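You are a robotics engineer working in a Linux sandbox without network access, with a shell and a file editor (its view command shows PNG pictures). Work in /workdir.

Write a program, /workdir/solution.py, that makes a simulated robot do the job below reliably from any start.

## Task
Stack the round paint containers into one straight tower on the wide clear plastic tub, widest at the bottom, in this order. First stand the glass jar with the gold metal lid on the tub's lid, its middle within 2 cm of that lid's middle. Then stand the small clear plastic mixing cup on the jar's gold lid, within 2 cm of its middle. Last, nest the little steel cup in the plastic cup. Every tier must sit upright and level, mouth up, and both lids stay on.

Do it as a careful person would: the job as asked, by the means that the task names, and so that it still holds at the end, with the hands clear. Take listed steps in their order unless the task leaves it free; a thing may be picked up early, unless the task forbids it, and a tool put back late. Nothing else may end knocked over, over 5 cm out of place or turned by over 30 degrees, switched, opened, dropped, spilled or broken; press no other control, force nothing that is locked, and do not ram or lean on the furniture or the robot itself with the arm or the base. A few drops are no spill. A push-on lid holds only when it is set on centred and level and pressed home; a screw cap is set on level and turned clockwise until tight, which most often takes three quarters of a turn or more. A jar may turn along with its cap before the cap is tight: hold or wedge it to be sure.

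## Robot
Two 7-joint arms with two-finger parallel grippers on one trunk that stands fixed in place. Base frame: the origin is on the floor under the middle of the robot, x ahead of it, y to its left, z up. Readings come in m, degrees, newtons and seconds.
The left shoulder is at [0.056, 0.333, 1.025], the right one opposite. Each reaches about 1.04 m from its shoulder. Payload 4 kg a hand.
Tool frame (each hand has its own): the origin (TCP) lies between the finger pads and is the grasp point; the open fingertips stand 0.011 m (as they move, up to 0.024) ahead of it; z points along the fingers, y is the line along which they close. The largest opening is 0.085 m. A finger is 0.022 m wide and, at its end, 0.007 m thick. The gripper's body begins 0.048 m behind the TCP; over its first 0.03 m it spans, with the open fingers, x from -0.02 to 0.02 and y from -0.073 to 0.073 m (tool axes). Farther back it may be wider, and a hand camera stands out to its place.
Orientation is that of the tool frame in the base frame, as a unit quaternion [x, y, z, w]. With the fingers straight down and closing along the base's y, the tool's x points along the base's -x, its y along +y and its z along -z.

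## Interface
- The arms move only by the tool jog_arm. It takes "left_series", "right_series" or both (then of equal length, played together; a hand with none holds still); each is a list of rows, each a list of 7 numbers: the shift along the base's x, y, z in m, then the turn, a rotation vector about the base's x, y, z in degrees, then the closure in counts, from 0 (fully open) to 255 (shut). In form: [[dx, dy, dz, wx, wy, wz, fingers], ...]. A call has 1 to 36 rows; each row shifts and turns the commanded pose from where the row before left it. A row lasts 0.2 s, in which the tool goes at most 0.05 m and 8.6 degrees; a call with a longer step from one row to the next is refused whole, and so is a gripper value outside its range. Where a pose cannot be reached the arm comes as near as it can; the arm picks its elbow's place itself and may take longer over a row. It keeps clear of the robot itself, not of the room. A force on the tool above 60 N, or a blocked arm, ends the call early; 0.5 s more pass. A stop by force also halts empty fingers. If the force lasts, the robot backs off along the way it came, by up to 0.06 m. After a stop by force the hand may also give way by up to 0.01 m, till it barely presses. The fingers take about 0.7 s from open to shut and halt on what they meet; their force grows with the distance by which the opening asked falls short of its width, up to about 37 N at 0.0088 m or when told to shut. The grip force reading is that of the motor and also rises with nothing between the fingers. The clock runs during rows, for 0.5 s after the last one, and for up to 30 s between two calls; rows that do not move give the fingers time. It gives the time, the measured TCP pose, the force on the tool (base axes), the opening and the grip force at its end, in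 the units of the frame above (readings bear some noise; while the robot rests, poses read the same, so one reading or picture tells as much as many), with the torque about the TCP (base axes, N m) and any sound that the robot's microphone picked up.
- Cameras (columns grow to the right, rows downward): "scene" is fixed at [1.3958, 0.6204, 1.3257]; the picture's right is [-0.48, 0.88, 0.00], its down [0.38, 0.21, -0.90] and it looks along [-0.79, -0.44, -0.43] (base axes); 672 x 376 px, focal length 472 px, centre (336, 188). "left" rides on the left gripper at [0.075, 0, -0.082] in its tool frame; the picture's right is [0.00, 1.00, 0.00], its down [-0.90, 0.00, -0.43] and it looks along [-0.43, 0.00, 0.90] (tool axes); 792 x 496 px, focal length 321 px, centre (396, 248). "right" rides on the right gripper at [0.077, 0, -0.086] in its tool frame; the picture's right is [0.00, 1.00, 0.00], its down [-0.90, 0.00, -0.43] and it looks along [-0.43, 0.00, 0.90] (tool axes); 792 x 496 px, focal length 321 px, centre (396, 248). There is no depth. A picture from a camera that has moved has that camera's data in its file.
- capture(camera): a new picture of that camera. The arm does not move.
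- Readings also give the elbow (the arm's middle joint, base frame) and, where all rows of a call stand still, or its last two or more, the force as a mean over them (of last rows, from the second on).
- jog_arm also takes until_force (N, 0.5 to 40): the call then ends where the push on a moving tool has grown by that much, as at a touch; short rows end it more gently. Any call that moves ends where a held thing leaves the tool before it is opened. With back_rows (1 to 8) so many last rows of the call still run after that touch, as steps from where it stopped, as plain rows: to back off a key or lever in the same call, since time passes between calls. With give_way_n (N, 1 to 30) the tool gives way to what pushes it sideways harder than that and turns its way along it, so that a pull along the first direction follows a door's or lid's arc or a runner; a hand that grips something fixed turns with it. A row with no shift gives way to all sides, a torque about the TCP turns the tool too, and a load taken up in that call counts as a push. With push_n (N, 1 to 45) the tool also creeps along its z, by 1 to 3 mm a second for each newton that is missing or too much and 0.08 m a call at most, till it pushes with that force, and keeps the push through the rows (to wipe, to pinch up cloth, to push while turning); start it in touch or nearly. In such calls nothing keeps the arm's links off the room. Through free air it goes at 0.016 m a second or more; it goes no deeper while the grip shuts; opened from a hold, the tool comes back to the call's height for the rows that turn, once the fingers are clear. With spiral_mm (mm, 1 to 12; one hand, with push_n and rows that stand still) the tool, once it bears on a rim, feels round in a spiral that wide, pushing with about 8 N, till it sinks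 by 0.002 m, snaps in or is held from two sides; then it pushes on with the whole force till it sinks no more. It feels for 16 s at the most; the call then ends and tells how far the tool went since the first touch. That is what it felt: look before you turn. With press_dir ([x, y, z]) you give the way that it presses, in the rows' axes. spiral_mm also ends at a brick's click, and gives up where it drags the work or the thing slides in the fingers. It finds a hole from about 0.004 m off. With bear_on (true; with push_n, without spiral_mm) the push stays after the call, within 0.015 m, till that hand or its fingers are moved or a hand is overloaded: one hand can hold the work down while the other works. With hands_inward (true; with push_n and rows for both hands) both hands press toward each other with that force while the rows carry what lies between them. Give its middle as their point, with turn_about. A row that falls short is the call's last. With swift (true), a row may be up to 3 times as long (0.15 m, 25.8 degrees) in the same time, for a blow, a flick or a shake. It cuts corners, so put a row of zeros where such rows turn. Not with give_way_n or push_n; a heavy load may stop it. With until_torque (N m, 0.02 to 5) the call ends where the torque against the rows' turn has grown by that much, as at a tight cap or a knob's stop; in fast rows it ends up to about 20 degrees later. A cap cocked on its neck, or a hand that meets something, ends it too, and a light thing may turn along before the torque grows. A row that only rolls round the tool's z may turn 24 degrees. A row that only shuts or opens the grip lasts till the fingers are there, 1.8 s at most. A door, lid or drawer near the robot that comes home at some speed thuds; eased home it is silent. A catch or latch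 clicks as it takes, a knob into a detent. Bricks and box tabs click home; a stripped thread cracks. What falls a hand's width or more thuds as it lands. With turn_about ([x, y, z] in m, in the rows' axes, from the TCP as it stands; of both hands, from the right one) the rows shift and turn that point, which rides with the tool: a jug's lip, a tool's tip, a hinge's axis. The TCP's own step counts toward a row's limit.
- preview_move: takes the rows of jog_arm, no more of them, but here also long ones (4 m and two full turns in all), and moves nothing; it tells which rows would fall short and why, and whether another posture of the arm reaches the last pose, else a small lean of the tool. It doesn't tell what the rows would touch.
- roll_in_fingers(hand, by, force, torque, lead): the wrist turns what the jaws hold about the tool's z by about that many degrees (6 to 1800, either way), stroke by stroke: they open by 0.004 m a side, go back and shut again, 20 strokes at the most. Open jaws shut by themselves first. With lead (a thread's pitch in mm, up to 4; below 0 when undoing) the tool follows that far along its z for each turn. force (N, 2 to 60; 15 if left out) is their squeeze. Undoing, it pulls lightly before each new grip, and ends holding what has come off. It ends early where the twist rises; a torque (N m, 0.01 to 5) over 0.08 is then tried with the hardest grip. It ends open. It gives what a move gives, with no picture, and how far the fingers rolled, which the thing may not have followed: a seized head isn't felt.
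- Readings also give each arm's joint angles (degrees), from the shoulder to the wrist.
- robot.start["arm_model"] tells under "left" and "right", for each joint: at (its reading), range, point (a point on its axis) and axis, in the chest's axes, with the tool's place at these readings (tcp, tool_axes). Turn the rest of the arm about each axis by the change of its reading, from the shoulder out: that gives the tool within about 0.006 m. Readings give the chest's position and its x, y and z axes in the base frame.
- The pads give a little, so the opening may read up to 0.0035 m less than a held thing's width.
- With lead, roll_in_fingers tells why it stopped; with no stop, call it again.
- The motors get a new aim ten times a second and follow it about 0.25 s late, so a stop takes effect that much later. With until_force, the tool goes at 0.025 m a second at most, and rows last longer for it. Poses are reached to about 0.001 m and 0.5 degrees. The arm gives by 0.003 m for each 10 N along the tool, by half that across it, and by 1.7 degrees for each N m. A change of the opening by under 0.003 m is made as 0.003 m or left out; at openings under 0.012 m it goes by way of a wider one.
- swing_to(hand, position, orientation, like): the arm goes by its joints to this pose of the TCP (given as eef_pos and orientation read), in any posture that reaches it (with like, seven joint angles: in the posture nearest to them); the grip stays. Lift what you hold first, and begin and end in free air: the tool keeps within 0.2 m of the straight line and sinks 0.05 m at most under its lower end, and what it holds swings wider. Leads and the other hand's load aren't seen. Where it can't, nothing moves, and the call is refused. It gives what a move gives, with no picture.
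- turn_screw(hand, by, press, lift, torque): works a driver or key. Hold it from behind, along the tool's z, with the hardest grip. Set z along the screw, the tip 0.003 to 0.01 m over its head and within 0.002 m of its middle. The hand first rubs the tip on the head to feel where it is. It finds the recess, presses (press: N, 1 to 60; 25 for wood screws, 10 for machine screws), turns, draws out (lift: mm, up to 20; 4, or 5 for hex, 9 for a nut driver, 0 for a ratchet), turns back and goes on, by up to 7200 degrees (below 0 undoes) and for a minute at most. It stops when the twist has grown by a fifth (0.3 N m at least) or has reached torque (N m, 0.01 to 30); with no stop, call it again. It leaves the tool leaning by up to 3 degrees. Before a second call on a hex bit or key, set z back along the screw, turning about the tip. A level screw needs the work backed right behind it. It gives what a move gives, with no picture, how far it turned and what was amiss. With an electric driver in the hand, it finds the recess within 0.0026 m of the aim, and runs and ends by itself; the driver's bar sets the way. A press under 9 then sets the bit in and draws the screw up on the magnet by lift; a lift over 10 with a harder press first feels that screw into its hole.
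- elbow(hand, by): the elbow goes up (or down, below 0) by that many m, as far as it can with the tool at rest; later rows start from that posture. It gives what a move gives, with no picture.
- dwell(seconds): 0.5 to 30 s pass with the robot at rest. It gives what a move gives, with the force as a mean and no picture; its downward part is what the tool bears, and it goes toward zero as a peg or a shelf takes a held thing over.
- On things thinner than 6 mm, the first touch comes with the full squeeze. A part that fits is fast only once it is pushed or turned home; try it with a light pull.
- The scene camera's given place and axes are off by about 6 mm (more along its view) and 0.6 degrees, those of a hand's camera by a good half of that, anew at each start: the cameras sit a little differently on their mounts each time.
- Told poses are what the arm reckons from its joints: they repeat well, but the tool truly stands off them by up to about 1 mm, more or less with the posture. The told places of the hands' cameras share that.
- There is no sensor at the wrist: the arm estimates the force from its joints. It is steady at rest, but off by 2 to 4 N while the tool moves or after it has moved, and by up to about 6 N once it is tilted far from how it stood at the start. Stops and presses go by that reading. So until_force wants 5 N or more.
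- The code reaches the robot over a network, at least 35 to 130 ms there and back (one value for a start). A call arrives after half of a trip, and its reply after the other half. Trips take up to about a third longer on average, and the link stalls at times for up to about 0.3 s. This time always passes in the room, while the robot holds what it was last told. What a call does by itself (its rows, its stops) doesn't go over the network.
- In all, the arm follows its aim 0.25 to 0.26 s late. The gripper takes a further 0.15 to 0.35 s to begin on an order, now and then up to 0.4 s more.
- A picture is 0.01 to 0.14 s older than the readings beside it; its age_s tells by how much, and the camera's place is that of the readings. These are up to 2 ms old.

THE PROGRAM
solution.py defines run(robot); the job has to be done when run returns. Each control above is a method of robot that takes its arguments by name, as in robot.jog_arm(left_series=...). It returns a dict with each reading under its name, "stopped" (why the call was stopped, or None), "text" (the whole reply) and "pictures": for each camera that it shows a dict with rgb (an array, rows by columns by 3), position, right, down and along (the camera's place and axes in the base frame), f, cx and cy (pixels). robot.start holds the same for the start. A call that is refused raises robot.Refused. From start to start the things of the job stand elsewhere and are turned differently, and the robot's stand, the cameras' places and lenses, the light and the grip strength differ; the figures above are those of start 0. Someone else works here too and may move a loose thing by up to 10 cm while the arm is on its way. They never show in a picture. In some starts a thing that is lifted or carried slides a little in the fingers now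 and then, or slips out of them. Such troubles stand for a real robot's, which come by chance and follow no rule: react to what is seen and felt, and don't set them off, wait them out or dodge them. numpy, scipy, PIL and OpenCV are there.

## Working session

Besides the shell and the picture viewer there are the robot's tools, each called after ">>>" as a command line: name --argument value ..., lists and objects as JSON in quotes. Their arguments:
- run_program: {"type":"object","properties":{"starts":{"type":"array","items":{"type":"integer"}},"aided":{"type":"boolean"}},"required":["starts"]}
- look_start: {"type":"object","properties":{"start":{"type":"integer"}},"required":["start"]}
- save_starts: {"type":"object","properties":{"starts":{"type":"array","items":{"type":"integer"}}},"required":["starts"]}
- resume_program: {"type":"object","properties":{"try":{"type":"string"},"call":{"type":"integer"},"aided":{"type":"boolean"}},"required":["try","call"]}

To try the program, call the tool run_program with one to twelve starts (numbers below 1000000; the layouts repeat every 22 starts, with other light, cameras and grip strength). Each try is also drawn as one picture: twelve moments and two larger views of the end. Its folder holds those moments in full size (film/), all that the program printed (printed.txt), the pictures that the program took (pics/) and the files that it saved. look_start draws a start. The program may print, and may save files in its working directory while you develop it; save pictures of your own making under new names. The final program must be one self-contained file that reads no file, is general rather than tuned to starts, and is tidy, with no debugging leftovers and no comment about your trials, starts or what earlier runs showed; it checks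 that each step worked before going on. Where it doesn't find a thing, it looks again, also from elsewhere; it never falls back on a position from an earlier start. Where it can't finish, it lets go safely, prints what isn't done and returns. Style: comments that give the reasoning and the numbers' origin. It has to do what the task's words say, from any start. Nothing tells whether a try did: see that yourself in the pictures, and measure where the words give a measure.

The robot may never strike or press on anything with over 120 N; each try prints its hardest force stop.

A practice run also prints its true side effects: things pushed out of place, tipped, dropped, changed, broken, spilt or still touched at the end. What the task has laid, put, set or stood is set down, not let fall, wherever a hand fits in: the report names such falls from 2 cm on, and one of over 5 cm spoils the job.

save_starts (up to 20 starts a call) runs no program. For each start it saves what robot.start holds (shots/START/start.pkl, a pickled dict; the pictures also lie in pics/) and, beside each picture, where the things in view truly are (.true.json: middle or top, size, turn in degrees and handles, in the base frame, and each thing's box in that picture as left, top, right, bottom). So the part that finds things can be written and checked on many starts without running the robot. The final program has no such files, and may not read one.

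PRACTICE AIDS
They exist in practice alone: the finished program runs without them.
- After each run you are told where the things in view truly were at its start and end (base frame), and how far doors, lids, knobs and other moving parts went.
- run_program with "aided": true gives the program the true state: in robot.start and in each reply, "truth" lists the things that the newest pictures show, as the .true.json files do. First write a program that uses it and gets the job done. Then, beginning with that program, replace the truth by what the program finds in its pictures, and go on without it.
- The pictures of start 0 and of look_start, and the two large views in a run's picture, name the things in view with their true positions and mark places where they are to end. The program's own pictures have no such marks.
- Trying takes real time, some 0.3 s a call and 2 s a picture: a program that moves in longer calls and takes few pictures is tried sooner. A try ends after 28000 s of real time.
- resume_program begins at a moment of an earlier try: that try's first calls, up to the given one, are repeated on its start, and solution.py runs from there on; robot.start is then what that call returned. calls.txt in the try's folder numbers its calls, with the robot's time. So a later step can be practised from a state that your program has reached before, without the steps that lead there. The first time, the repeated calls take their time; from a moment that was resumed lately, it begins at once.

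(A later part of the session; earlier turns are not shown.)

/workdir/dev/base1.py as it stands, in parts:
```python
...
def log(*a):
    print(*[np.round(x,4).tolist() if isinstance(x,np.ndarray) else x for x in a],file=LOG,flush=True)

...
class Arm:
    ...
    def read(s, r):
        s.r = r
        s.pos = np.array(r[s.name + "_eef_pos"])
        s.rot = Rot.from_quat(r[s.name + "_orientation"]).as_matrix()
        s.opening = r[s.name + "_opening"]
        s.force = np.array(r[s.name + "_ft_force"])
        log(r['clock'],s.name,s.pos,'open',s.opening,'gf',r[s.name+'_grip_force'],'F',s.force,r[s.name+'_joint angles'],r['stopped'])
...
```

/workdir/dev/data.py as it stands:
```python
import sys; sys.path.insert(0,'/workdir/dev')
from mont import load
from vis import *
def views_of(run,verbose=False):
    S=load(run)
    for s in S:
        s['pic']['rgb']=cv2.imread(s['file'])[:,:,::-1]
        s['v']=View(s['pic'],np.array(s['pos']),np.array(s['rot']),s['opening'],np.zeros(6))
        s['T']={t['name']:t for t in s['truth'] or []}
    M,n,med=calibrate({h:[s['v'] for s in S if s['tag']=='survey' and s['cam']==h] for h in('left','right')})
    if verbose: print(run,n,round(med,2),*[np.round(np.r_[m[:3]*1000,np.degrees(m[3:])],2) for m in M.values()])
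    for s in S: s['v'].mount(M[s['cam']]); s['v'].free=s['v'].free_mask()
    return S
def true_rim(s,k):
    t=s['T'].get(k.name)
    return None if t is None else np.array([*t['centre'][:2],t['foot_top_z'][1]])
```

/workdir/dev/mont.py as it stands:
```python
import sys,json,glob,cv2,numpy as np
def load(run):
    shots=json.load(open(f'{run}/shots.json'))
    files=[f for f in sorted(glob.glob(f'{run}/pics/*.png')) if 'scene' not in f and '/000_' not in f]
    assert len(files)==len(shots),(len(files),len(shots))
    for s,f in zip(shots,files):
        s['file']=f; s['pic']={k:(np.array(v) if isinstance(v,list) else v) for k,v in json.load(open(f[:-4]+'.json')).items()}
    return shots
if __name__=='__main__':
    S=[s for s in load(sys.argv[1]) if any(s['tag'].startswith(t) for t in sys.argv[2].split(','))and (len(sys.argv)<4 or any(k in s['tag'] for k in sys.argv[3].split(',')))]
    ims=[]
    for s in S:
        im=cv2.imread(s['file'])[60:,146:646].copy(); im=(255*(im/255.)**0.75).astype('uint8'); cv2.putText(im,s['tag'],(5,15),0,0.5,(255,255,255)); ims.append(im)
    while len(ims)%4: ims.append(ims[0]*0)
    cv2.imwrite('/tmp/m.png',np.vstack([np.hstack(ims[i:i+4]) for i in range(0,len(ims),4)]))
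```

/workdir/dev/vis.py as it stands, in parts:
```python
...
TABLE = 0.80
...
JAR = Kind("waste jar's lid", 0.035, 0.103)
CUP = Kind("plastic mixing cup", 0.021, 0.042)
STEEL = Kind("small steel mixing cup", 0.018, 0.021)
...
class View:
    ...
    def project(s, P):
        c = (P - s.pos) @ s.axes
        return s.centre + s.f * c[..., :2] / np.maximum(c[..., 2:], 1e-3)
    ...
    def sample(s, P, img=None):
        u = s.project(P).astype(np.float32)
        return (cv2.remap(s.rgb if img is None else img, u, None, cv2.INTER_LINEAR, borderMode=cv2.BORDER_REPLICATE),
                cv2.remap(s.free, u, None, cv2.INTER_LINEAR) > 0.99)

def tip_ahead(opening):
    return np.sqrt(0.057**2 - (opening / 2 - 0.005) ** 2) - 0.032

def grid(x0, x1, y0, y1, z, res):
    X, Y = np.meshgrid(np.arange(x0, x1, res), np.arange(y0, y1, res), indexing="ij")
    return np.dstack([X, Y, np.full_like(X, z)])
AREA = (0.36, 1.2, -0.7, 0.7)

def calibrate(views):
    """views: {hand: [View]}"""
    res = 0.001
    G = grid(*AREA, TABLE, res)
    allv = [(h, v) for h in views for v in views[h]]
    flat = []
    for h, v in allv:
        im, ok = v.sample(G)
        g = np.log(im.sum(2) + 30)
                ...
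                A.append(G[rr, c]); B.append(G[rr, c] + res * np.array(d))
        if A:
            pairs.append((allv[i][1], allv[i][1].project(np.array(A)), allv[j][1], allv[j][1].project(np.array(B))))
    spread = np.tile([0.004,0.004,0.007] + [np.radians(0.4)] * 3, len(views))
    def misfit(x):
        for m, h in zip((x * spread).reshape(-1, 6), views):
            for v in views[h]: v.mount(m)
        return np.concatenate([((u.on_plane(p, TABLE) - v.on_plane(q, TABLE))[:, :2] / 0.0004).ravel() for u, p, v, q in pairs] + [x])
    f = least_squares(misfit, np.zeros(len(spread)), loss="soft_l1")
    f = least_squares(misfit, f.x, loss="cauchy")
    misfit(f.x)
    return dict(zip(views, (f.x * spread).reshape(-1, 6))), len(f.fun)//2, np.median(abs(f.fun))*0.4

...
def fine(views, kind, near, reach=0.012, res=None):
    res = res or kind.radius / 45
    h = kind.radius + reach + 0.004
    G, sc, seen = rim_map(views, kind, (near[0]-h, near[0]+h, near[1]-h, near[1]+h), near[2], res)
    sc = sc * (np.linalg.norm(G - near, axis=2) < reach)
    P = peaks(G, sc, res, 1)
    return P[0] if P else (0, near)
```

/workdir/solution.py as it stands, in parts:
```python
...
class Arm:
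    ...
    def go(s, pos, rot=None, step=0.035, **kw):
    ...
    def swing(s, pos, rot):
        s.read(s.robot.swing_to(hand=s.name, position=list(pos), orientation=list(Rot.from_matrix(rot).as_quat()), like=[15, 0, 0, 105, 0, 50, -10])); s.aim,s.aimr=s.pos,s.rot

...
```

View /tmp/m.png

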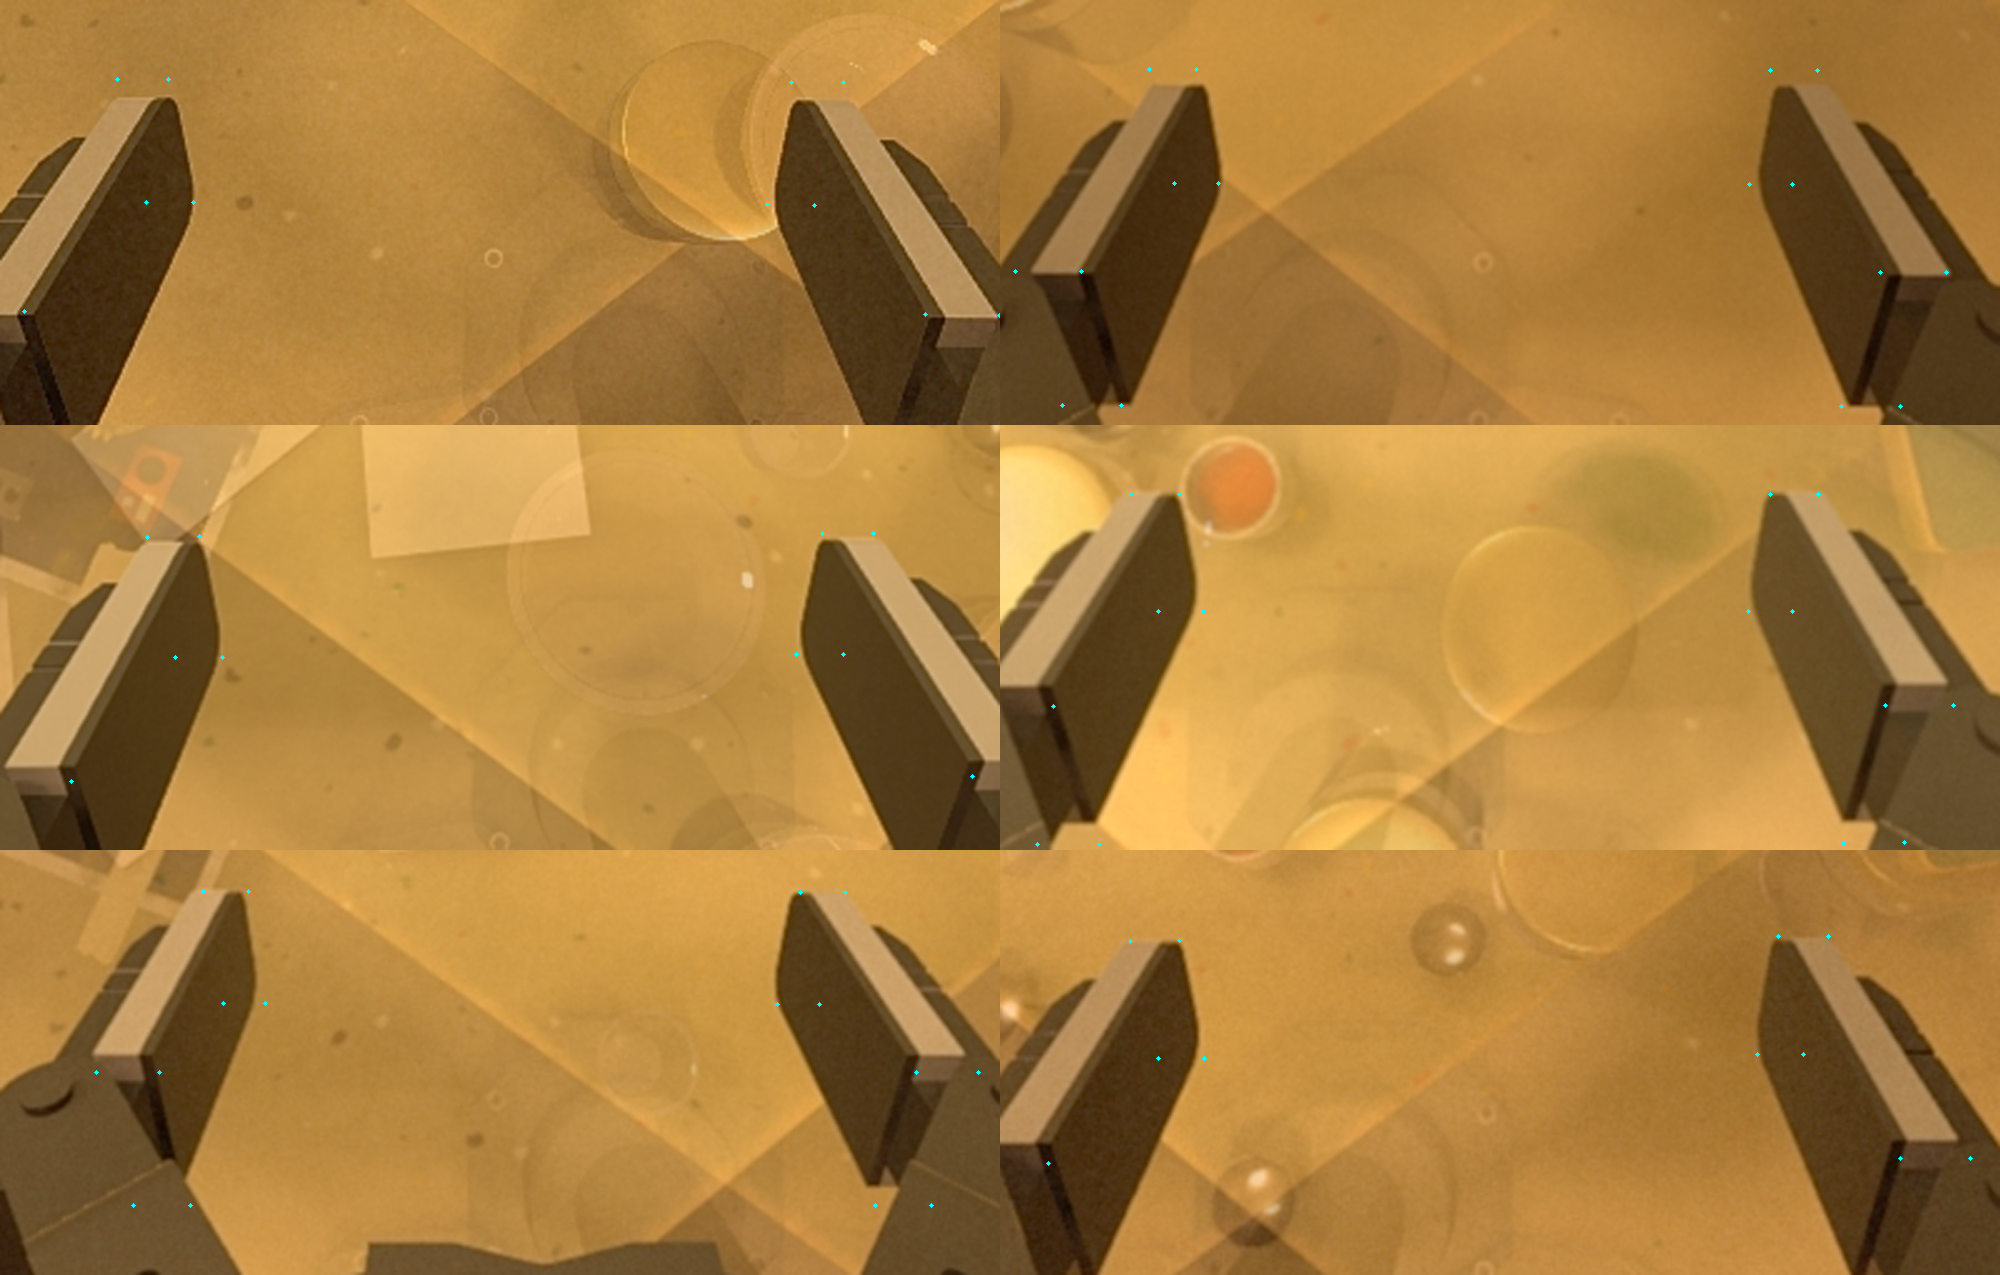

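```bash
cd /workdir; python3 - <<'E'
s=open('dev/vis.py').read()
s=s.replace('''def calibrate(views):''','''def pad_pixels(views):
    v = views[0]
    grey = cv2.GaussianBlur(np.log(np.mean([u.rgb.sum(2) for u in views], 0) + 30), (0, 0), 1.0)
    h, tip, t = v.opening / 2, tip_ahead(v.opening), np.linspace(0, 1, 8)[:, None]
    edges = [((0.011, h + 0.0013, tip - 0.035), (0.011, h + 0.0013, tip - 0.004), (0, 1, 0)),
             ((0.011, h + 0.002, tip - 0.0375), (0.011, h + 0.006, tip - 0.0375), (0, 0, 2)),
             ((-0.011, h, tip - 0.034), (-0.011, h, tip - 0.006), (0, -1, 0)),
             ((-0.006, h, tip), (0.006, h, tip), (0, -1, 0))]
    P = np.array([[(a + t * np.subtract(b, a) + sign * 0.0003 * np.array(n)) * [1, side, 1]
                   for a, b, n in edges for side in (1, -1)] for sign in (1, -1)]).reshape(2, -1, 3)
    P = v.tcp + P @ v.rot.T
    for step in (0.0005, 0.0001):
        shifts = step * np.mgrid[-9:10, -9:10, -9:10].reshape(3, -1, 1).transpose(1, 2, 0)
        if step == 0.0005: best = np.zeros(3)
        light, dark = (v.sample(p + best + shifts, grey)[0] for p in P)
        best = best + shifts[np.argmax(np.tanh(3*(light - dark)).sum(1)), 0]
    P = P.mean(0)[::4]
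    print('   pad shift',np.round(best@v.rot*1000,1),end='') if DEBUG else 0
    return v, P, v.project(P + best)
DEBUG=False
def calibrate(views):''')
s=s.replace("for u, p, v, q in pairs] + [x])","for u, p, v, q in pairs] + [((v.project(P) - px) / 0.25).ravel() for v, P, px in pads] + [x])")
s=s.replace('''    f = least_squares(misfit, np.zeros(len(spread)), loss="soft_l1")
    f = least_squares(misfit, f.x, loss="cauchy")
''','''    pads = []
    f = least_squares(misfit, np.zeros(len(spread)), loss="soft_l1")
    misfit(f.x)
    pads = [pad_pixels(views[h]) for h in views]
    f = least_squares(misfit, f.x, loss="soft_l1")
''')
open('dev/vis.py','w').write(s)
E
cat > /tmp/t.py <<'E'
import sys,glob,time; sys.path.insert(0,'/workdir/dev')
from data import *
import vis; vis.DEBUG=True
np.set_printoptions(suppress=True,linewidth=200,precision=2)
for run in sorted(glob.glob('runs/007*')):
    S=views_of(run,True)
    out=[]
    for k,o in ((JAR,CUP),(CUP,STEEL),(STEEL,None)):
        for s in S:
            w=s['tag'].split()[0]
            if (s['tag'].endswith(k.name) and w in('high','close','shut')):
                c=true_rim(s,k)
                if c is None: continue
                sc,p=fine([s['v']],k,c); e=(p-c)*1000; y=s['v'].rot[:,1]; x=np.cross([0,0,1.],y)
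                out.append(f"{s['cam'][0]}{w[:2]}({e@x:4.1f},{e@y:4.1f})" if w!='shut' else f"Y{(p-s['v'].tcp)@y*1000:4.1f} |")
    print('      ',' '.join(out))
E
python3 /tmp/t.py
```

```text
   pad shift [-0.2  0.5 -0.1]   pad shift [0.1 1.3 0.2]runs/007_start22 624 0.38 [ 0.42 -2.4   6.42 -0.17  0.07 -0.31] [-0.55 -2.32 -4.36 -0.24  0.07 -0.14]
       lhi(-1.1, 0.6) lcl( 0.1, 0.8) Y-0.8 | lhi(-0.8, 0.3) lcl(-0.4, 0.0) Y-0.4 | lhi(-0.7, 1.0) lcl(-0.3, 0.9) Y 0.3 |
   pad shift [1.2 0.  0.8]   pad shift [ 2.  -0.3  0.9]runs/007_start23 796 0.42 [-3.23 -3.09  6.44  0.11  0.12  0.22] [ 1.97  1.79 -0.09 -0.27  0.16 -0.  ]
       lhi( 1.1,-0.7) lcl( 0.9,-0.7) Y-1.4 | lhi( 0.2,-0.9) lcl( 0.2,-1.0) Y-0.7 | rhi(-0.1, 1.0) rcl(-0.3, 0.9) Y 0.6 |
   pad shift [ 1.5 -1.1  0.8]   pad shift [ 1.4 -0.3  1.3]runs/007_start25 652 0.53 [-4.27  6.19 -9.73 -0.04  0.31 -0.06] [ 3.19 -0.68  0.63 -0.03 -0.18  0.37]
       rhi(-1.0,-0.3) rcl(-0.6, 0.2) Y-0.1 | lhi( 0.0,-0.8) lcl(-0.0,-0.3) Y-0.4 | rhi(-0.2,-0.5) rcl(-0.2,-0.2) Y 0.2 |
   pad shift [ 1.4  1.  -0.1]   pad shift [ 1.4 -0.1  0.1]runs/007_start26 522 0.42 [ 1.2  -2.94 -7.28 -0.05 -0.42  0.22] [-3.53  4.66  9.73  0.13 -0.   -0.12]
       rhi( 0.1, 0.5) rcl( 0.1, 0.4) Y 0.3 | lhi( 0.3, 0.3) lcl( 0.2,-1.1) lcl( 0.4,-0.2) Y-0.1 | lhi(-0.8,-0.0) lcl(-0.2, 0.4) Y 0.4 |
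   pad shift [-0.5 -0.8  0.2]   pad shift [ 0.6 -1.1  0.2]runs/007_start27 1104 0.38 [ 0.57 -1.82  8.18  0.1   0.15 -0.23] [ 2.69  1.81  2.74 -0.06 -0.22  0.1 ]
       lhi(-2.2,-1.3) lcl(-1.3,-0.4) Y-1.1 | lhi(-1.7,-0.4) lcl(-1.4,-0.2) Y-0.3 | lhi(-0.3,-0.6) lcl(-0.2,-0.1) Y-0.3 |
   pad shift [ 0.8  0.5 -0.7]   pad shift [-2.   0.6  2.1]runs/007_start30 1057 0.54 [-0.07 -4.68  4.44 -0.25  0.2  -0.12] [-0.73 -2.2   0.47 -0.17 -0.02  0.21]
       rhi(-1.1, 0.1) rcl(-0.3,-0.4) Y 0.1 | lhi(-0.6, 0.5) lcl(-0.1, 0.8) Y 0.4 | lhi(-0.5, 0.4) lcl( 0.0, 0.5) Y 0.1 |
   pad shift [0.4 1.3 0.1]   pad shift [1.2 0.3 0.5]runs/007_start32 671 0.31 [-2.11  1.41  4.41  0.19  0.04  0.09] [-2.99  2.9   6.02 -0.21  0.3  -0.23]
       rhi( 0.8, 0.1) rcl( 0.2, 0.0) Y-0.0 | rhi(-0.8, 0.5) rcl(-1.1, 0.7) Y 0.4 | rhi( 0.3, 0.5) rcl(-0.8, 0.5) Y 0.5 |
   pad shift [ 1.7  1.5 -0.8]   pad shift [0.5 0.4 0.4]runs/007_start41 637 0.32 [ 2.99  3.64  1.49 -0.18 -0.17 -0.31] [ 1.05  1.9   2.33 -0.03 -0.14 -0.05]
       rhi(-0.2, 1.2) rcl( 0.1, 0.5) Y-0.6 | lhi( 1.2,-0.5) lcl( 0.3,-0.4) Y-0.9 | rhi(-1.5, 1.0) rcl(-1.3, 0.9) Y 0.8 |
```

```bash
cd /workdir; sed -i 's|px) / 0.25).ravel()|px) / 0.1).ravel()|' dev/vis.py; cat >> dev/vis.py <<'E'

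def relief(views):
    res = 0.002
    heights = np.r_[0:0.05:0.006, 0.056:0.16:0.008]
    fits = []
    for h in heights:
        G = grid(*AREA, TABLE + h, res)
        total, energy, n = 0, 0, 0
        for v in views:
            im, ok = v.sample(G)
            ok &= v.pos[2] - G[..., 2] > 0.55 * np.linalg.norm(G - v.pos, axis=2)
            ok = cv2.erode(ok.astype(np.uint8), np.ones((5, 5), np.uint8))
            g = np.stack(np.gradient(cv2.GaussianBlur(np.log(im.sum(2) + 40), (0, 0), 0.8)))
            g *= ok / np.sqrt((g * g).sum(0) + 0.03**2)
            total, energy, n = total + g, energy + (g * g).sum(0), n + ok
        pairs = ((total * total).sum(0) - energy) / np.maximum(n * (n - 1.0), 4)
        fits.append(cv2.GaussianBlur(pairs, (0, 0), 3))
    return heights, np.array(fits)
E
cat > /tmp/t.py <<'E'
import sys,glob,time; sys.path.insert(0,'/workdir/dev')
from data import *
ims=[]
for run in ['runs/007_start22','runs/007_start32','runs/007_start27','runs/007_start41']:
    S=views_of(run); V=[s['v'] for s in S if s['tag']=='survey']
    t=time.time();H,F=relief(V);print(time.time()-t)
    G=grid(*AREA,TABLE,0.002)
    A=[v.sample(G) for v in V]; im=np.nanmedian([np.where(ok[...,None],a,np.nan) for a,ok in A],0); im=np.nan_to_num(im).astype('uint8')
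    best=F.max(0);h=H[F.argmax(0)]
    flat=cv2.dilate(F[:2].max(0),np.ones((5,5)))
    m=(best>0.12)&(best>1.3*flat)&(h>0.01)
    col=cv2.applyColorMap((h/0.16*255).astype('uint8'),cv2.COLORMAP_JET)
    o=im[:,:,::-1].copy();o[m]=col[m]
    ims.append(np.hstack([im[::-1,::-1,::-1],o[::-1,::-1]]))
cv2.imwrite('/tmp/m.png',np.vstack(ims))
E
python3 /tmp/t.py 2>/dev/null
```

```text
9.55799388885498
8.959956169128418
9.097662687301636
10.132634401321411
```

View /tmp/m.png

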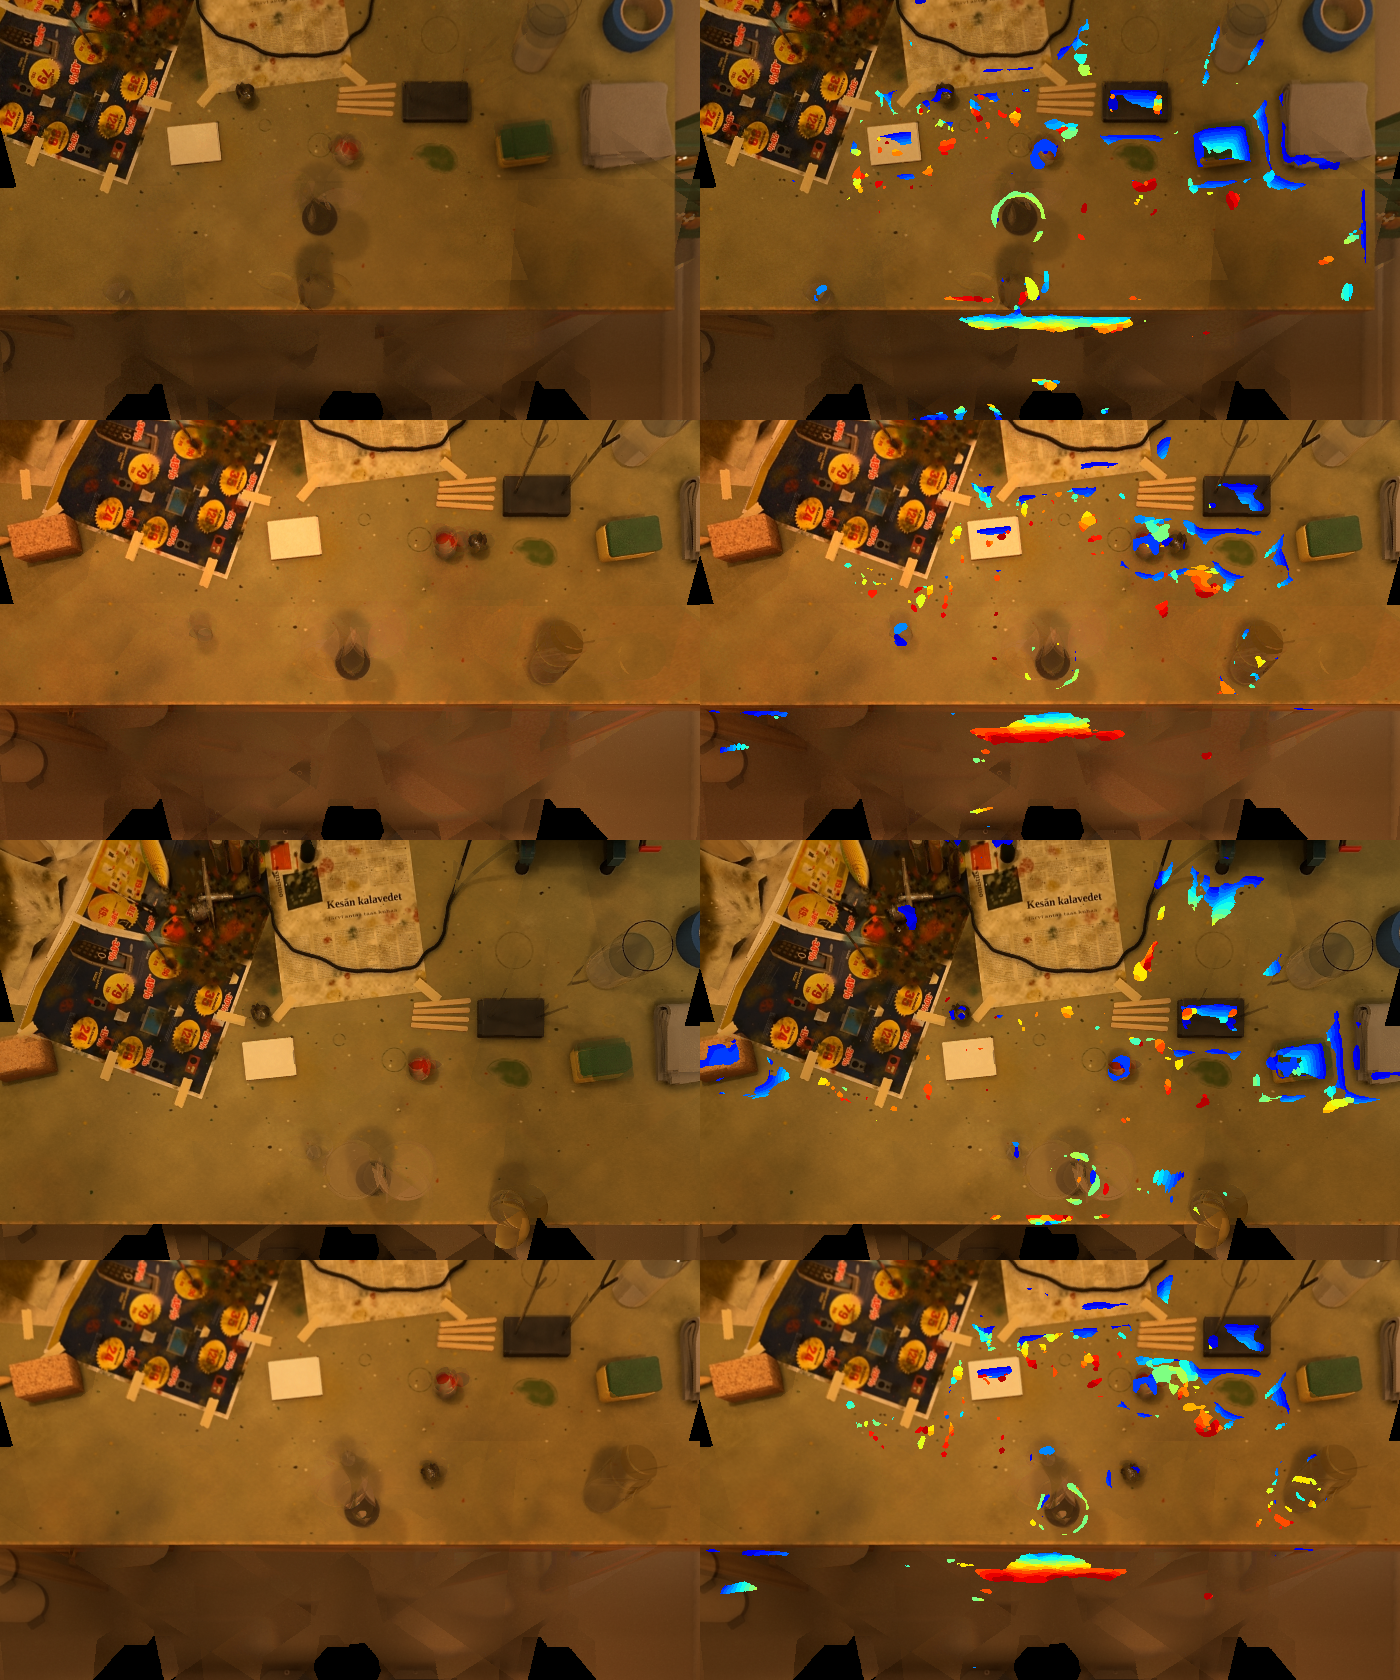

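```bash
cd /workdir; cat > dev/p1_head.py <<'E'
"""Stack the paint containers: tub, glass jar, plastic cup, and the steel cup nested in that.

All four are round, so each is found by its rim: a circle of known size at a known height.
The hands work with their cameras on top and lean outward, which lengthens their reach and
lets the camera look nearly straight down on the grasp. Every move is followed by a look,
and the next step is chosen from what that look shows.
"""
import itertools
from collections import namedtuple

import cv2
import numpy as np
from scipy import ndimage
from scipy.optimize import least_squares
from scipy.spatial.transform import Rotation
import json, time  # dev
LOG = open('log.txt', 'w'); SHOTS = []; TRUTH = {}  # dev
def log(*a): print(*[np.round(x, 4).tolist() if isinstance(x, np.ndarray) else round(float(x), 4) if isinstance(x, float) else x for x in a], file=LOG, flush=True)  # dev

UP = np.array([0.0, 0.0, 1.0])
BENCH = 0.80                      # height of the bench top
AREA = (0.36, 1.20, -0.70, 0.70)  # x and y limits of the bench within the arms' reach

# The containers' measures in m, lids included. edges: radii of the circles that the rim shows
# from above. rise: how far its rim stands over that of the tier below. gape and squeeze: the
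# openings for coming down round it and for holding it. The jar takes the whole squeeze; the thin
# plastic cup gets only some 12 N.
Kind = namedtuple("Kind", "name radius foot height edges rise gape squeeze")
TUB = Kind("tub", 0.048, 0.038, 0.088, (0.0475,), None, None, None)
JAR = Kind("jar", 0.036, 0.036, 0.103, (0.0342,), 0.103, 0.085, 0.050)
CUP = Kind("plastic cup", 0.022, 0.015, 0.042, (0.0191, 0.0217), 0.042, 0.068, 0.036)
STEEL = Kind("steel cup", 0.0185, 0.010, 0.021, (0.0177,), 0.0, 0.060, 0.031)
POT = Kind("paint pot", 0.024, 0.021, 0.030, (0.0215,), None, None, None)  # only in the way
BELOW = {JAR: TUB, CUP: JAR, STEEL: CUP}  # in the order of stacking

# Limits on a rim's colour against its surroundings, as logarithms of ratios, which light and
# colour cast leave alone: (brightness, redness, blueness). Clear plastic greys the olive bench
# (bluer by 0.1 to 0.3), gold is yellower (-0.2 to -0.4), the steel cup mirrors the dim room
# (darker by 0.8), and the pot of the same size gives itself away by its paint (redder by 1.3).
COLOUR = {TUB: ((-0.5, 0.6), (-0.3, 0.3), (0.10, 1.0)),
          JAR: ((-1.2, 1.2), (-0.3, 0.5), (-1.2, -0.04)),
          CUP: ((-0.45, 0.3), (-0.3, 0.3), (0.02, 1.0)),
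          STEEL: ((-2.5, -0.35), (-0.3, 0.6), (-0.5, 0.7)),
          POT: ((-1.6, 0.2), (0.7, 2.5), (-1.2, 0.8))}


class Setback(Exception):
    """A step went wrong in a way that looking again and another try may mend."""


class Stuck(Exception):
    """The job cannot be finished."""


def apart(a, b):
    """Distance between two points as seen from above."""
    return np.hypot(a[0] - b[0], a[1] - b[1])


def heading(yaw):
    return np.array([np.cos(np.radians(yaw)), np.sin(np.radians(yaw)), 0.0])


def circle(count):
    return np.array([heading(a) for a in np.linspace(0, 360, count, endpoint=False)])


def tool_axes(yaw, tilt):
    """Tool axes (columns) with the fingers leaning by tilt from straight down toward yaw.

    The fingers close along a level line, so the lean does not tip what they hold.
    """
    sin, cos = np.sin(np.radians(tilt)), np.cos(np.radians(tilt))
    x, z = cos * heading(yaw) + sin * UP, sin * heading(yaw) - cos * UP
    return np.column_stack([x, np.cross(z, x), z])


def tip_ahead(opening):
    """The fingers swing on 0.057 m links: the tips are 0.011 m ahead when open, 0.024 shut."""
    return np.sqrt(0.057 ** 2 - (opening / 2 - 0.005) ** 2) - 0.032


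E
cat > dev/p2_vision.py <<'E'
# ---------------------------------------------------------------------------------- seeing

class View:
    """A hand camera's picture, with the camera's place and the hand's state at that time."""

    def __init__(self, picture, tcp, tool, opening, mount):
        self.rgb = picture["rgb"].astype(np.float32)
        self.f = picture["f"]
        self.centre = np.array([picture["cx"], picture["cy"]]) - 0.5  # pixel middles are whole
        self.told_pos = np.array(picture["position"])
        self.told_axes = np.column_stack([picture[k] for k in ("right", "down", "along")])
        self.tcp, self.tool, self.opening = tcp, tool, opening
        self.screens = []  # outlines of further things that hide the view
        self.remount(mount)

    def remount(self, mount):
        """Correct the told camera pose by a shift and a rotation vector in its own axes."""
        self.pos = self.told_pos + self.told_axes @ mount[:3]
        self.axes = self.told_axes @ Rotation.from_rotvec(mount[3:]).as_matrix()

    def project(self, points):
        seen = (points - self.pos) @ self.axes
        return self.centre + self.f * seen[..., :2] / np.maximum(seen[..., 2:], 1e-3)

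    def on_plane(self, pixels, z):
        flat = (pixels - self.centre) / self.f
        ray = flat @ self.axes[:, :2].T + self.axes[:, 2]
        return self.pos + ray * (z - self.pos[2]) / ray[..., 2:]

    def steepness(self, points):
        """Cosine of the angle between straight down and the line of sight."""
        return (self.pos[2] - points[..., 2]) / np.linalg.norm(points - self.pos, axis=-1)

    def colours(self, points, image=None):
        pixels = self.project(points).astype(np.float32)
        return cv2.remap(self.rgb if image is None else image, pixels, None, cv2.INTER_LINEAR,
                         borderMode=cv2.BORDER_REPLICATE)

    def visible(self, points):
        """Which of the points lie in the picture and not behind the hand or what it holds."""
        half, tip = self.opening / 2, tip_ahead(self.opening)
        boxes = [((-0.012, 0.012), (half - 0.0005, half + 0.009), (tip - 0.04, tip + 0.001)),
                 ((-0.015, 0.015), (half + 0.004, half + 0.017), (tip - 0.06, tip - 0.012)),
                 ((-0.02, 0.02), (half + 0.003, half + 0.034), (-0.07, tip - 0.042)),
                 ((-0.02, 0.021), (0, 0.075), (-0.078, -0.056))]  # pad, finger, links, palm
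        outlines = list(self.screens)
        for (x, y, z), side in itertools.product(boxes, (1, -1)):
            box = list(itertools.product(np.linspace(*x, 9), y, np.linspace(*z, 13)))
            outlines.append(self.tcp + np.multiply(box, (1, side, 1)) @ self.tool.T)
        free = np.ones(self.rgb.shape[:2], np.float32)
        level = points[..., 2].min()
        for outline in outlines:
            over = outline[outline[:, 2] > level - 0.003]  # what is lower hides nothing
            if len(over) > 2:
                hull = cv2.convexHull(np.round(self.project(over)).astype(np.int32))
                cv2.fillConvexPoly(free, hull, 0)
        pixels = self.project(points).astype(np.float32)
        return cv2.remap(free, pixels, None, cv2.INTER_LINEAR) > 0.99


def grid(box, z, step):
    x, y = np.meshgrid(np.arange(*box[:2], step), np.arange(*box[2:], step), indexing="ij")
    return np.dstack([x, y, np.full_like(x, z)])


def shrink(mask, size):
    return cv2.erode(mask.astype(np.uint8), np.ones((size, size), np.uint8))


def vertex(before, at, after):
    """Where the parabola through three samples peaks, in steps from the middle one."""
    return 0.5 * (before - after) / min(before - 2 * at + after, -1e-9)


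def between_cells(score, i, j):
    """The shift from cell i, j to the true top of the peak there."""
    return np.array([vertex(*score[i - 1:i + 2, j]), vertex(*score[i, j - 1:j + 2]), 0.0])


def bench_matches(views):
    """Specks and print on the bench that two views share, as (view, pixels, view, pixels)."""
    step, half = 0.001, 12  # patches of 25 mm, sought 12 mm round: thrice the cameras' error
    points = grid(AREA, BENCH, step)
    maps = []
    for view in views:
        grey = np.log(view.colours(points).sum(2) + 30)
        detail = cv2.GaussianBlur(grey, (0, 0), 1.2) - cv2.GaussianBlur(grey, (0, 0), 6)
        usable = np.zeros(grey.shape, bool)
        usable[1:-1, 1:-1] = (view.visible(points) & (view.steepness(points) > 0.63))[1:-1, 1:-1]
        maps.append((view, detail, shrink(usable, 4 * half + 3)))
    matches = []
    for (one, a, in_a), (other, b, in_b) in itertools.combinations(maps, 2):
        corners = cv2.goodFeaturesToTrack(a, 60, 0.005, 20, mask=in_a & in_b, blockSize=7)
        pairs = []
        for j, i in [] if corners is None else corners[:, 0].astype(int):
            fit = cv2.matchTemplate(
                b[i - 2 * half:i + 2 * half + 1, j - 2 * half:j + 2 * half + 1],
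                a[i - half:i + half + 1, j - half:j + half + 1], cv2.TM_CCOEFF_NORMED)
            best = np.unravel_index(fit.argmax(), fit.shape)
            if fit[best] > 0.8 and 0 < min(best) and max(best) < 2 * half:
                shift = np.array([best[0] - half, best[1] - half, 0]) + between_cells(fit, *best)
                pairs.append((points[i, j], points[i, j] + step * shift))
        if pairs:
            here, there = np.swapaxes(pairs, 0, 1)
            matches.append((one, one.project(here), other, other.project(there)))
    return matches


def pad_matches(views):
    """Points on the edges of the finger pads and where one hand's pictures truly show them."""
    view = views[0]
    # In the mean of the pictures the fingers stay sharp while the background blurs.
    grey = np.log(np.mean([v.rgb.sum(2) for v in views], axis=0) + 30)
    grey = cv2.GaussianBlur(grey, (0, 0), 1.0)
    y, z = view.opening / 2, tip_ahead(view.opening)
    # From, to, and the way to the lighter side: the pale strip's long and back edges, and the
    # dark rubber's lower and front edges. The rubber is 1.3 mm thick and 37.5 mm long.
    edges = [((0.011, y + 0.0013, z - 0.035), (0.011, y + 0.0013, z - 0.004), (0, 1, 0)),
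             ((0.011, y + 0.002, z - 0.0375), (0.011, y + 0.006, z - 0.0375), (0, 0, 2)),
             ((-0.011, y, z - 0.034), (-0.011, y, z - 0.006), (0, -1, 0)),
             ((-0.006, y, z), (0.006, y, z), (0, -1, 0))]
    sides = np.array([[(np.linspace(a, b, 8) + off * np.array(lighter)) * (1, side, 1)
                       for a, b, lighter in edges for side in (1, -1)]
                      for off in (0.0003, -0.0003)])
    sides = view.tcp + sides.reshape(2, -1, 3) @ view.tool.T
    best = np.zeros(3)
    for step in (0.0005, 0.0001):
        shifts = best + step * np.mgrid[-9:10, -9:10, -9:10].reshape(3, -1).T
        light, dark = (view.colours(side + shifts[:, None], grey) for side in sides)
        best = shifts[np.tanh(3 * (light - dark)).sum(1).argmax()]
    points = sides.mean(0)[::4]
    return view, points, view.project(points + best)


def fit_mounts(views_by_hand):
    """How each camera truly sits: nesting has 2 mm of play, the told places are 4 mm off.

    All views must agree on the bench's marks, and each must show its fingers where they are.
    """
    bench = bench_matches(sum(views_by_hand, []))
    pads = []
    spread = np.tile([0.004, 0.004, 0.007, 0.007, 0.007, 0.007], (2, 1))  # likely errors: m, rad

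    def misfit(x):
        for mount, views in zip(x.reshape(2, 6) * spread, views_by_hand):
            for view in views:
                view.remount(mount)
        parts = [(a.on_plane(p, BENCH) - b.on_plane(q, BENCH))[:, :2] / 0.0004
                 for a, p, b, q in bench]
        parts += [(view.project(points) - pixels) / 0.1 for view, points, pixels in pads]
        return np.concatenate([part.ravel() for part in parts] + [x])

    x = least_squares(misfit, np.zeros(12), loss="soft_l1").x
    misfit(x)  # the bench alone brings the pads near enough to be found
    pads += [pad_matches(views) for views in views_by_hand]
    x = least_squares(misfit, x, loss="soft_l1").x
    misfit(x)
    return x.reshape(2, 6) * spread


def rim_scores(views, kind, points, step):
    """For each point of a level grid: how well the pictures show this rim round it.

    Edges count by their direction, hardly by their strength, so the faint plastic rim does as
    well as the metal ones. A clean rim makes about 0.6, chance alignments up to 0.3. Flat rings
    on the bench fall apart between the views.
    """
    reach = int(max(kind.edges) / step) + 3
    x, y = np.mgrid[-reach:reach + 1, -reach:reach + 1]
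    ring = sum(np.exp(-(np.hypot(x, y) - radius / step) ** 2) for radius in kind.edges)
    ring, angle = ring / ring.sum(), 2 * np.arctan2(y, x)  # doubled: either side may be lighter

    def round_ring(image, kernel):
        return cv2.filter2D(image, -1, kernel.astype(np.float32), borderType=cv2.BORDER_CONSTANT)

    votes, seen = np.zeros((2,) + points.shape[:2])
    for view in views:
        shown = shrink(view.visible(points), 5).astype(np.float32)
        if shown.sum() < 50:
            continue
        gx, gy = np.gradient(cv2.GaussianBlur(np.log(view.colours(points) + 25), (0, 0), 1.0),
                             axis=(0, 1))
        energy = (gx * gx + gy * gy).sum(2)
        # Grain is damped, and so are the flanks of a strong edge, which keeps the peak sharp.
        floor = np.maximum(4 * np.median(energy[shown > 0]) + 1e-9,
                           0.7 * cv2.dilate(energy, np.ones((5, 5), np.uint8)))
        weight = 1.7 * shown / (energy + floor)
        trust = np.clip(2 * view.steepness(points) ** 2 - 0.6, 0, 1)  # none beyond 57 degrees
        votes += trust * (round_ring(weight * (gx * gx - gy * gy).sum(2), ring * np.cos(angle))
                          + round_ring(weight * 2 * (gx * gy).sum(2), ring * np.sin(angle)))
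        seen += trust * round_ring(shown, ring)
    return np.where(seen > 0.25, votes / (seen + 0.2), 0)  # a short arc proves little


def rim_peaks(views, kind, box, z, step, least):
    """(score, middle) of the rims at height z within the box, the best first."""
    pad = kind.radius + 4 * step
    points = grid(np.add(box, (-pad, pad, -pad, pad)), z, step)
    score = rim_scores(views, kind, points, step)
    tops = (score == ndimage.maximum_filter(score, int(kind.radius / step))) & (score > least)
    found = [(score[i, j], points[i, j] + step * between_cells(score, i, j))
             for i, j in np.argwhere(tops)
             if box[0] < points[i, j, 0] < box[1] and box[2] < points[i, j, 1] < box[3]]
    return sorted(found, key=lambda peak: -peak[0])


def around(point, reach):
    return point[0] - reach, point[0] + reach, point[1] - reach, point[1] + reach


def colour_fits(views, kind, middle):
    """Whether the inside of this rim differs from its surroundings as that kind's does."""
    radii = kind.radius * np.array([0.3, 0.5, 0.7, 0.85, 1.4, 1.7])
    points = middle + radii[:, None, None] * circle(24)
    tints = []
    for view in views:
        shown, colour = view.visible(points), np.log(view.colours(points) + 5)
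        if shown[:4].mean() > 0.4 and shown[4:].mean() > 0.2 and view.steepness(middle) > 0.6:
            red, green, blue = (colour[:4][shown[:4]] - np.median(colour[4:][shown[4:]], 0)).T
            tints.append((np.median(green), np.percentile(red - green, 90),
                          np.median(blue - green)))
    if tints: log('      tint', kind.name, middle, np.median(tints, 0).round(2))  # dev
    return bool(tints) and all(low < tint < high for tint, (low, high)
                               in zip(np.median(tints, 0), COLOUR[kind]))


def seek_rim(views, kind, box, z):
    """The middle of the best rim in the box that has the right colour too, or None."""
    for score, middle in rim_peaks(views, kind, box, z, 0.0015, 0.25)[:8]:
        log('    peak', kind.name, score, middle)  # dev
        if colour_fits(views, kind, middle):
            return middle
    return None


def measure_rim(view, kind, near, reach=0.012, sunk=(0.0,)):
    """The exact middle of a rim expected near a point, or None.

    With several depths in sunk, the rim's apparent size picks the one by which it is lower.
    """
    fits = []
    for depth in sunk:
        guess = view.on_plane(view.project(near), near[2] - depth)
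        fits += rim_peaks([view], kind, around(guess, reach), guess[2], kind.radius / 45, 0.2)[:1]
    score, middle = max(fits, key=lambda fit: fit[0], default=(0, None))
    log('    rim', kind.name, score, middle, '' if middle is None else ((middle - near) * 1000).round(1))  # dev
    return middle if score > 0.33 else None


def dark_clutter(views, containers):
    """Columns (x, y, radius, top) on solid dark patches, such as the airbrush stand's foot.

    Paper, tape and sticks are pale and flat. A dark thing's height does not show from above,
    so it is given that of the stand, the tallest thing near the containers.
    """
    step = 0.004
    points = grid(AREA, BENCH, step)
    lightest = np.zeros(points.shape[:2])
    for view in views:
        grey = view.colours(points).sum(2)
        shown = view.visible(points) & (view.steepness(points) > 0.55)
        lightest = np.maximum(lightest, shown * grey / np.percentile(grey[shown], 70))
    dark = ndimage.binary_opening((lightest > 0) & (lightest < 0.55), np.ones((9, 9)))
    labels, _ = ndimage.label(dark)
    columns = []
    for label, (rows, cols) in enumerate(ndimage.find_objects(labels), 1):
        if max(rows.stop - rows.start, cols.stop - cols.start) * step < 0.2:  # else floor or print
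            columns += [(x, y, 0.005, BENCH + 0.135)
                        for x, y, _ in points[::4, ::4][labels[::4, ::4] == label]
                        if all(apart((x, y), rim) > 0.06 for rim in containers)]
    return columns


E
cat > dev/p3_motion.py <<'E'
# ---------------------------------------------------------------------------------- moving

class Arm:
    """One arm: moves to poses in the base frame and takes pictures with its camera."""

    def __init__(self, robot, name):
        self.robot, self.name = robot, name
        self.side = 1 if name == "left" else -1
        self.shoulder = np.array([0.056, 0.333 * self.side, 1.025])
        self.rest = np.array([0.40, 0.42 * self.side, 1.15]), tool_axes(0, 25)
        self.mount = np.zeros(6)
        self.closure = 0
        self.read(robot.start)
        self.aim = self.pos, self.tool  # the commanded pose, from which rows are counted

    def read(self, reply):
        self.pos = np.array(reply[self.name + "_eef_pos"])
        self.tool = Rotation.from_quat(reply[self.name + "_orientation"]).as_matrix()
        self.opening = reply[self.name + "_opening"]
        self.stopped = reply["stopped"]
        log(reply['clock'], self.name, self.pos, 'open', self.opening, 'gf', reply[self.name + '_grip_force'], 'F', reply[self.name + '_ft_force'], 'J', [int(j) for j in reply[self.name + '_joint angles']], self.stopped or '', *[l for l in reply['text'].split('\n') if not l.startswith(('left', 'right', 'chest', 'clock', 'stopped', 'truth'))][:3])  # dev

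    def jog(self, rows, **options):
        self.read(self.robot.jog_arm(**{self.name + "_series": rows}, **options))

    def unfold(self):
        """Turn the camera to the top, in the posture with the elbow up and the joints mid-way."""
        pos, tool = self.rest
        self.read(self.robot.swing_to(
            hand=self.name, position=pos.tolist(), like=[0, 0, 0, 105, 0, 50, 0],
            orientation=Rotation.from_matrix(tool).as_quat().tolist()))
        self.aim = self.pos, self.tool

    def move(self, pos, tool=None, step=0.035, touch=None):
        """Go straight to a pose, by step per row. With touch (N), tell whether it met something."""
        tool = self.aim[1] if tool is None else tool
        shift = pos - self.aim[0]
        turn = Rotation.from_matrix(tool @ self.aim[1].T).as_rotvec(degrees=True)
        count = int(max(np.linalg.norm(shift) / step, np.linalg.norm(turn) / 6)) + 1
        # Half rows at both ends soften the start and the stop for what is held.
        shares = np.array([0.5] + [1.0] * (count - 1) + [0.5]) / count
        rows = [[*(share * shift), *(share * turn), self.closure] for share in shares]
        for first in range(0, len(rows), 36):
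            self.jog(rows[first:first + 36], **({"until_force": touch} if touch else {}))
            if self.stopped:
                break
        lag = Rotation.from_matrix(tool @ self.tool.T).magnitude()
        arrived = not self.stopped and np.linalg.norm(pos - self.pos) < 0.006 and lag < 0.05
        self.aim = (pos, tool) if arrived else (self.pos, self.tool)
        if not arrived and not (touch and self.stopped and "left the tool" not in self.stopped):
            raise Setback(f"the {self.name} arm's move ended early ({self.stopped or 'reach'})")
        return not arrived

    def settle(self, pos, within=0.0005):
        """Moves end up to a millimetre off; nudge the tool till the reading is right."""
        for _ in range(4):
            if np.linalg.norm(pos - self.pos) < within:
                break
            self.aim = self.pos, self.aim[1]
            self.move(pos)

    def open_to(self, opening):
        self.closure = int(round(255 * (1 - opening / 0.085)))
        self.jog([[0, 0, 0, 0, 0, 0, self.closure]] * 2)

    def look(self):
        reply = self.robot.capture(camera=self.name)  # dev
        SHOTS.append(dict(tag=getattr(self, 'tag', ''), cam=self.name, pos=self.pos.tolist(), rot=self.tool.tolist(), opening=self.opening, truth=reply.get('truth'), mount=self.mount.tolist())); json.dump(SHOTS, open('shots.json', 'w'))  # dev
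        log('  look', len(SHOTS) - 1, *[(t['name'][:7], t['centre'], t['tilt']) for t in reply.get('truth') or [] if t['name'] in ("waste jar's lid", "plastic mixing cup", "small steel mixing cup")])  # dev
        return View(reply["pictures"][self.name], self.pos, self.tool, self.opening, self.mount)  # dev
        picture = self.robot.capture(camera=self.name)["pictures"][self.name]
        return View(picture, self.pos, self.tool, self.opening, self.mount)

    # By the arm model, the wrist is 0.31 m behind the TCP, and the upper arm and forearm are
    # 0.421 and 0.314 m long: the wrist gets 0.735 m from the shoulder, and 0.25 m near it.
    def stretch(self, pos, tool):
        return np.linalg.norm(pos - 0.31 * tool[:, 2] - self.shoulder)

    def raised(self, pos, tool, z):
        """The point over pos at height z, drawn toward the shoulder if it is out of reach."""
        pos = np.array([pos[0], pos[1], z])
        inward = (self.shoulder - pos) * (1, 1, 0) / apart(self.shoulder, pos)
        while self.stretch(pos, tool) > 0.715 and apart(self.shoulder, pos) > 0.3:
            pos = pos + 0.005 * inward
        return pos

    def clearance(self, pos, tool, opening, columns):
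        """The gap between each column (x, y, radius, top) and the hand and forearm, as balls."""
        balls = [(0, side * y, z, radius) for side in (1, -1) for y, z, radius in
                 ((opening / 2 + 0.005, 0.01, 0.014), (0.055, -0.04, 0.024), (0.05, -0.08, 0.026))]
        balls += [(0.078, 0, -0.095, 0.025), (-0.04, 0, -0.098, 0.028)]  # camera, box opposite
        balls += [(0, 0, -back, 0.048) for back in (0.11, 0.16, 0.21, 0.26, 0.31)]
        balls = np.array(balls)
        wrist, span = pos - 0.31 * tool[:, 2], self.stretch(pos, tool)
        along = (wrist - self.shoulder) / span
        across = (UP - along[2] * along) / np.hypot(*along[:2])
        out = (0.421 ** 2 - 0.314 ** 2 + span ** 2) / (2 * span)
        elbow = self.shoulder + out * along + np.sqrt(max(0.421 ** 2 - out ** 2, 0)) * across
        middles = np.vstack([pos + balls[:, :3] @ tool.T, np.linspace(wrist, elbow, 7)])[:, None]
        radii = np.r_[balls[:, 3], [0.055] * 7][:, None]
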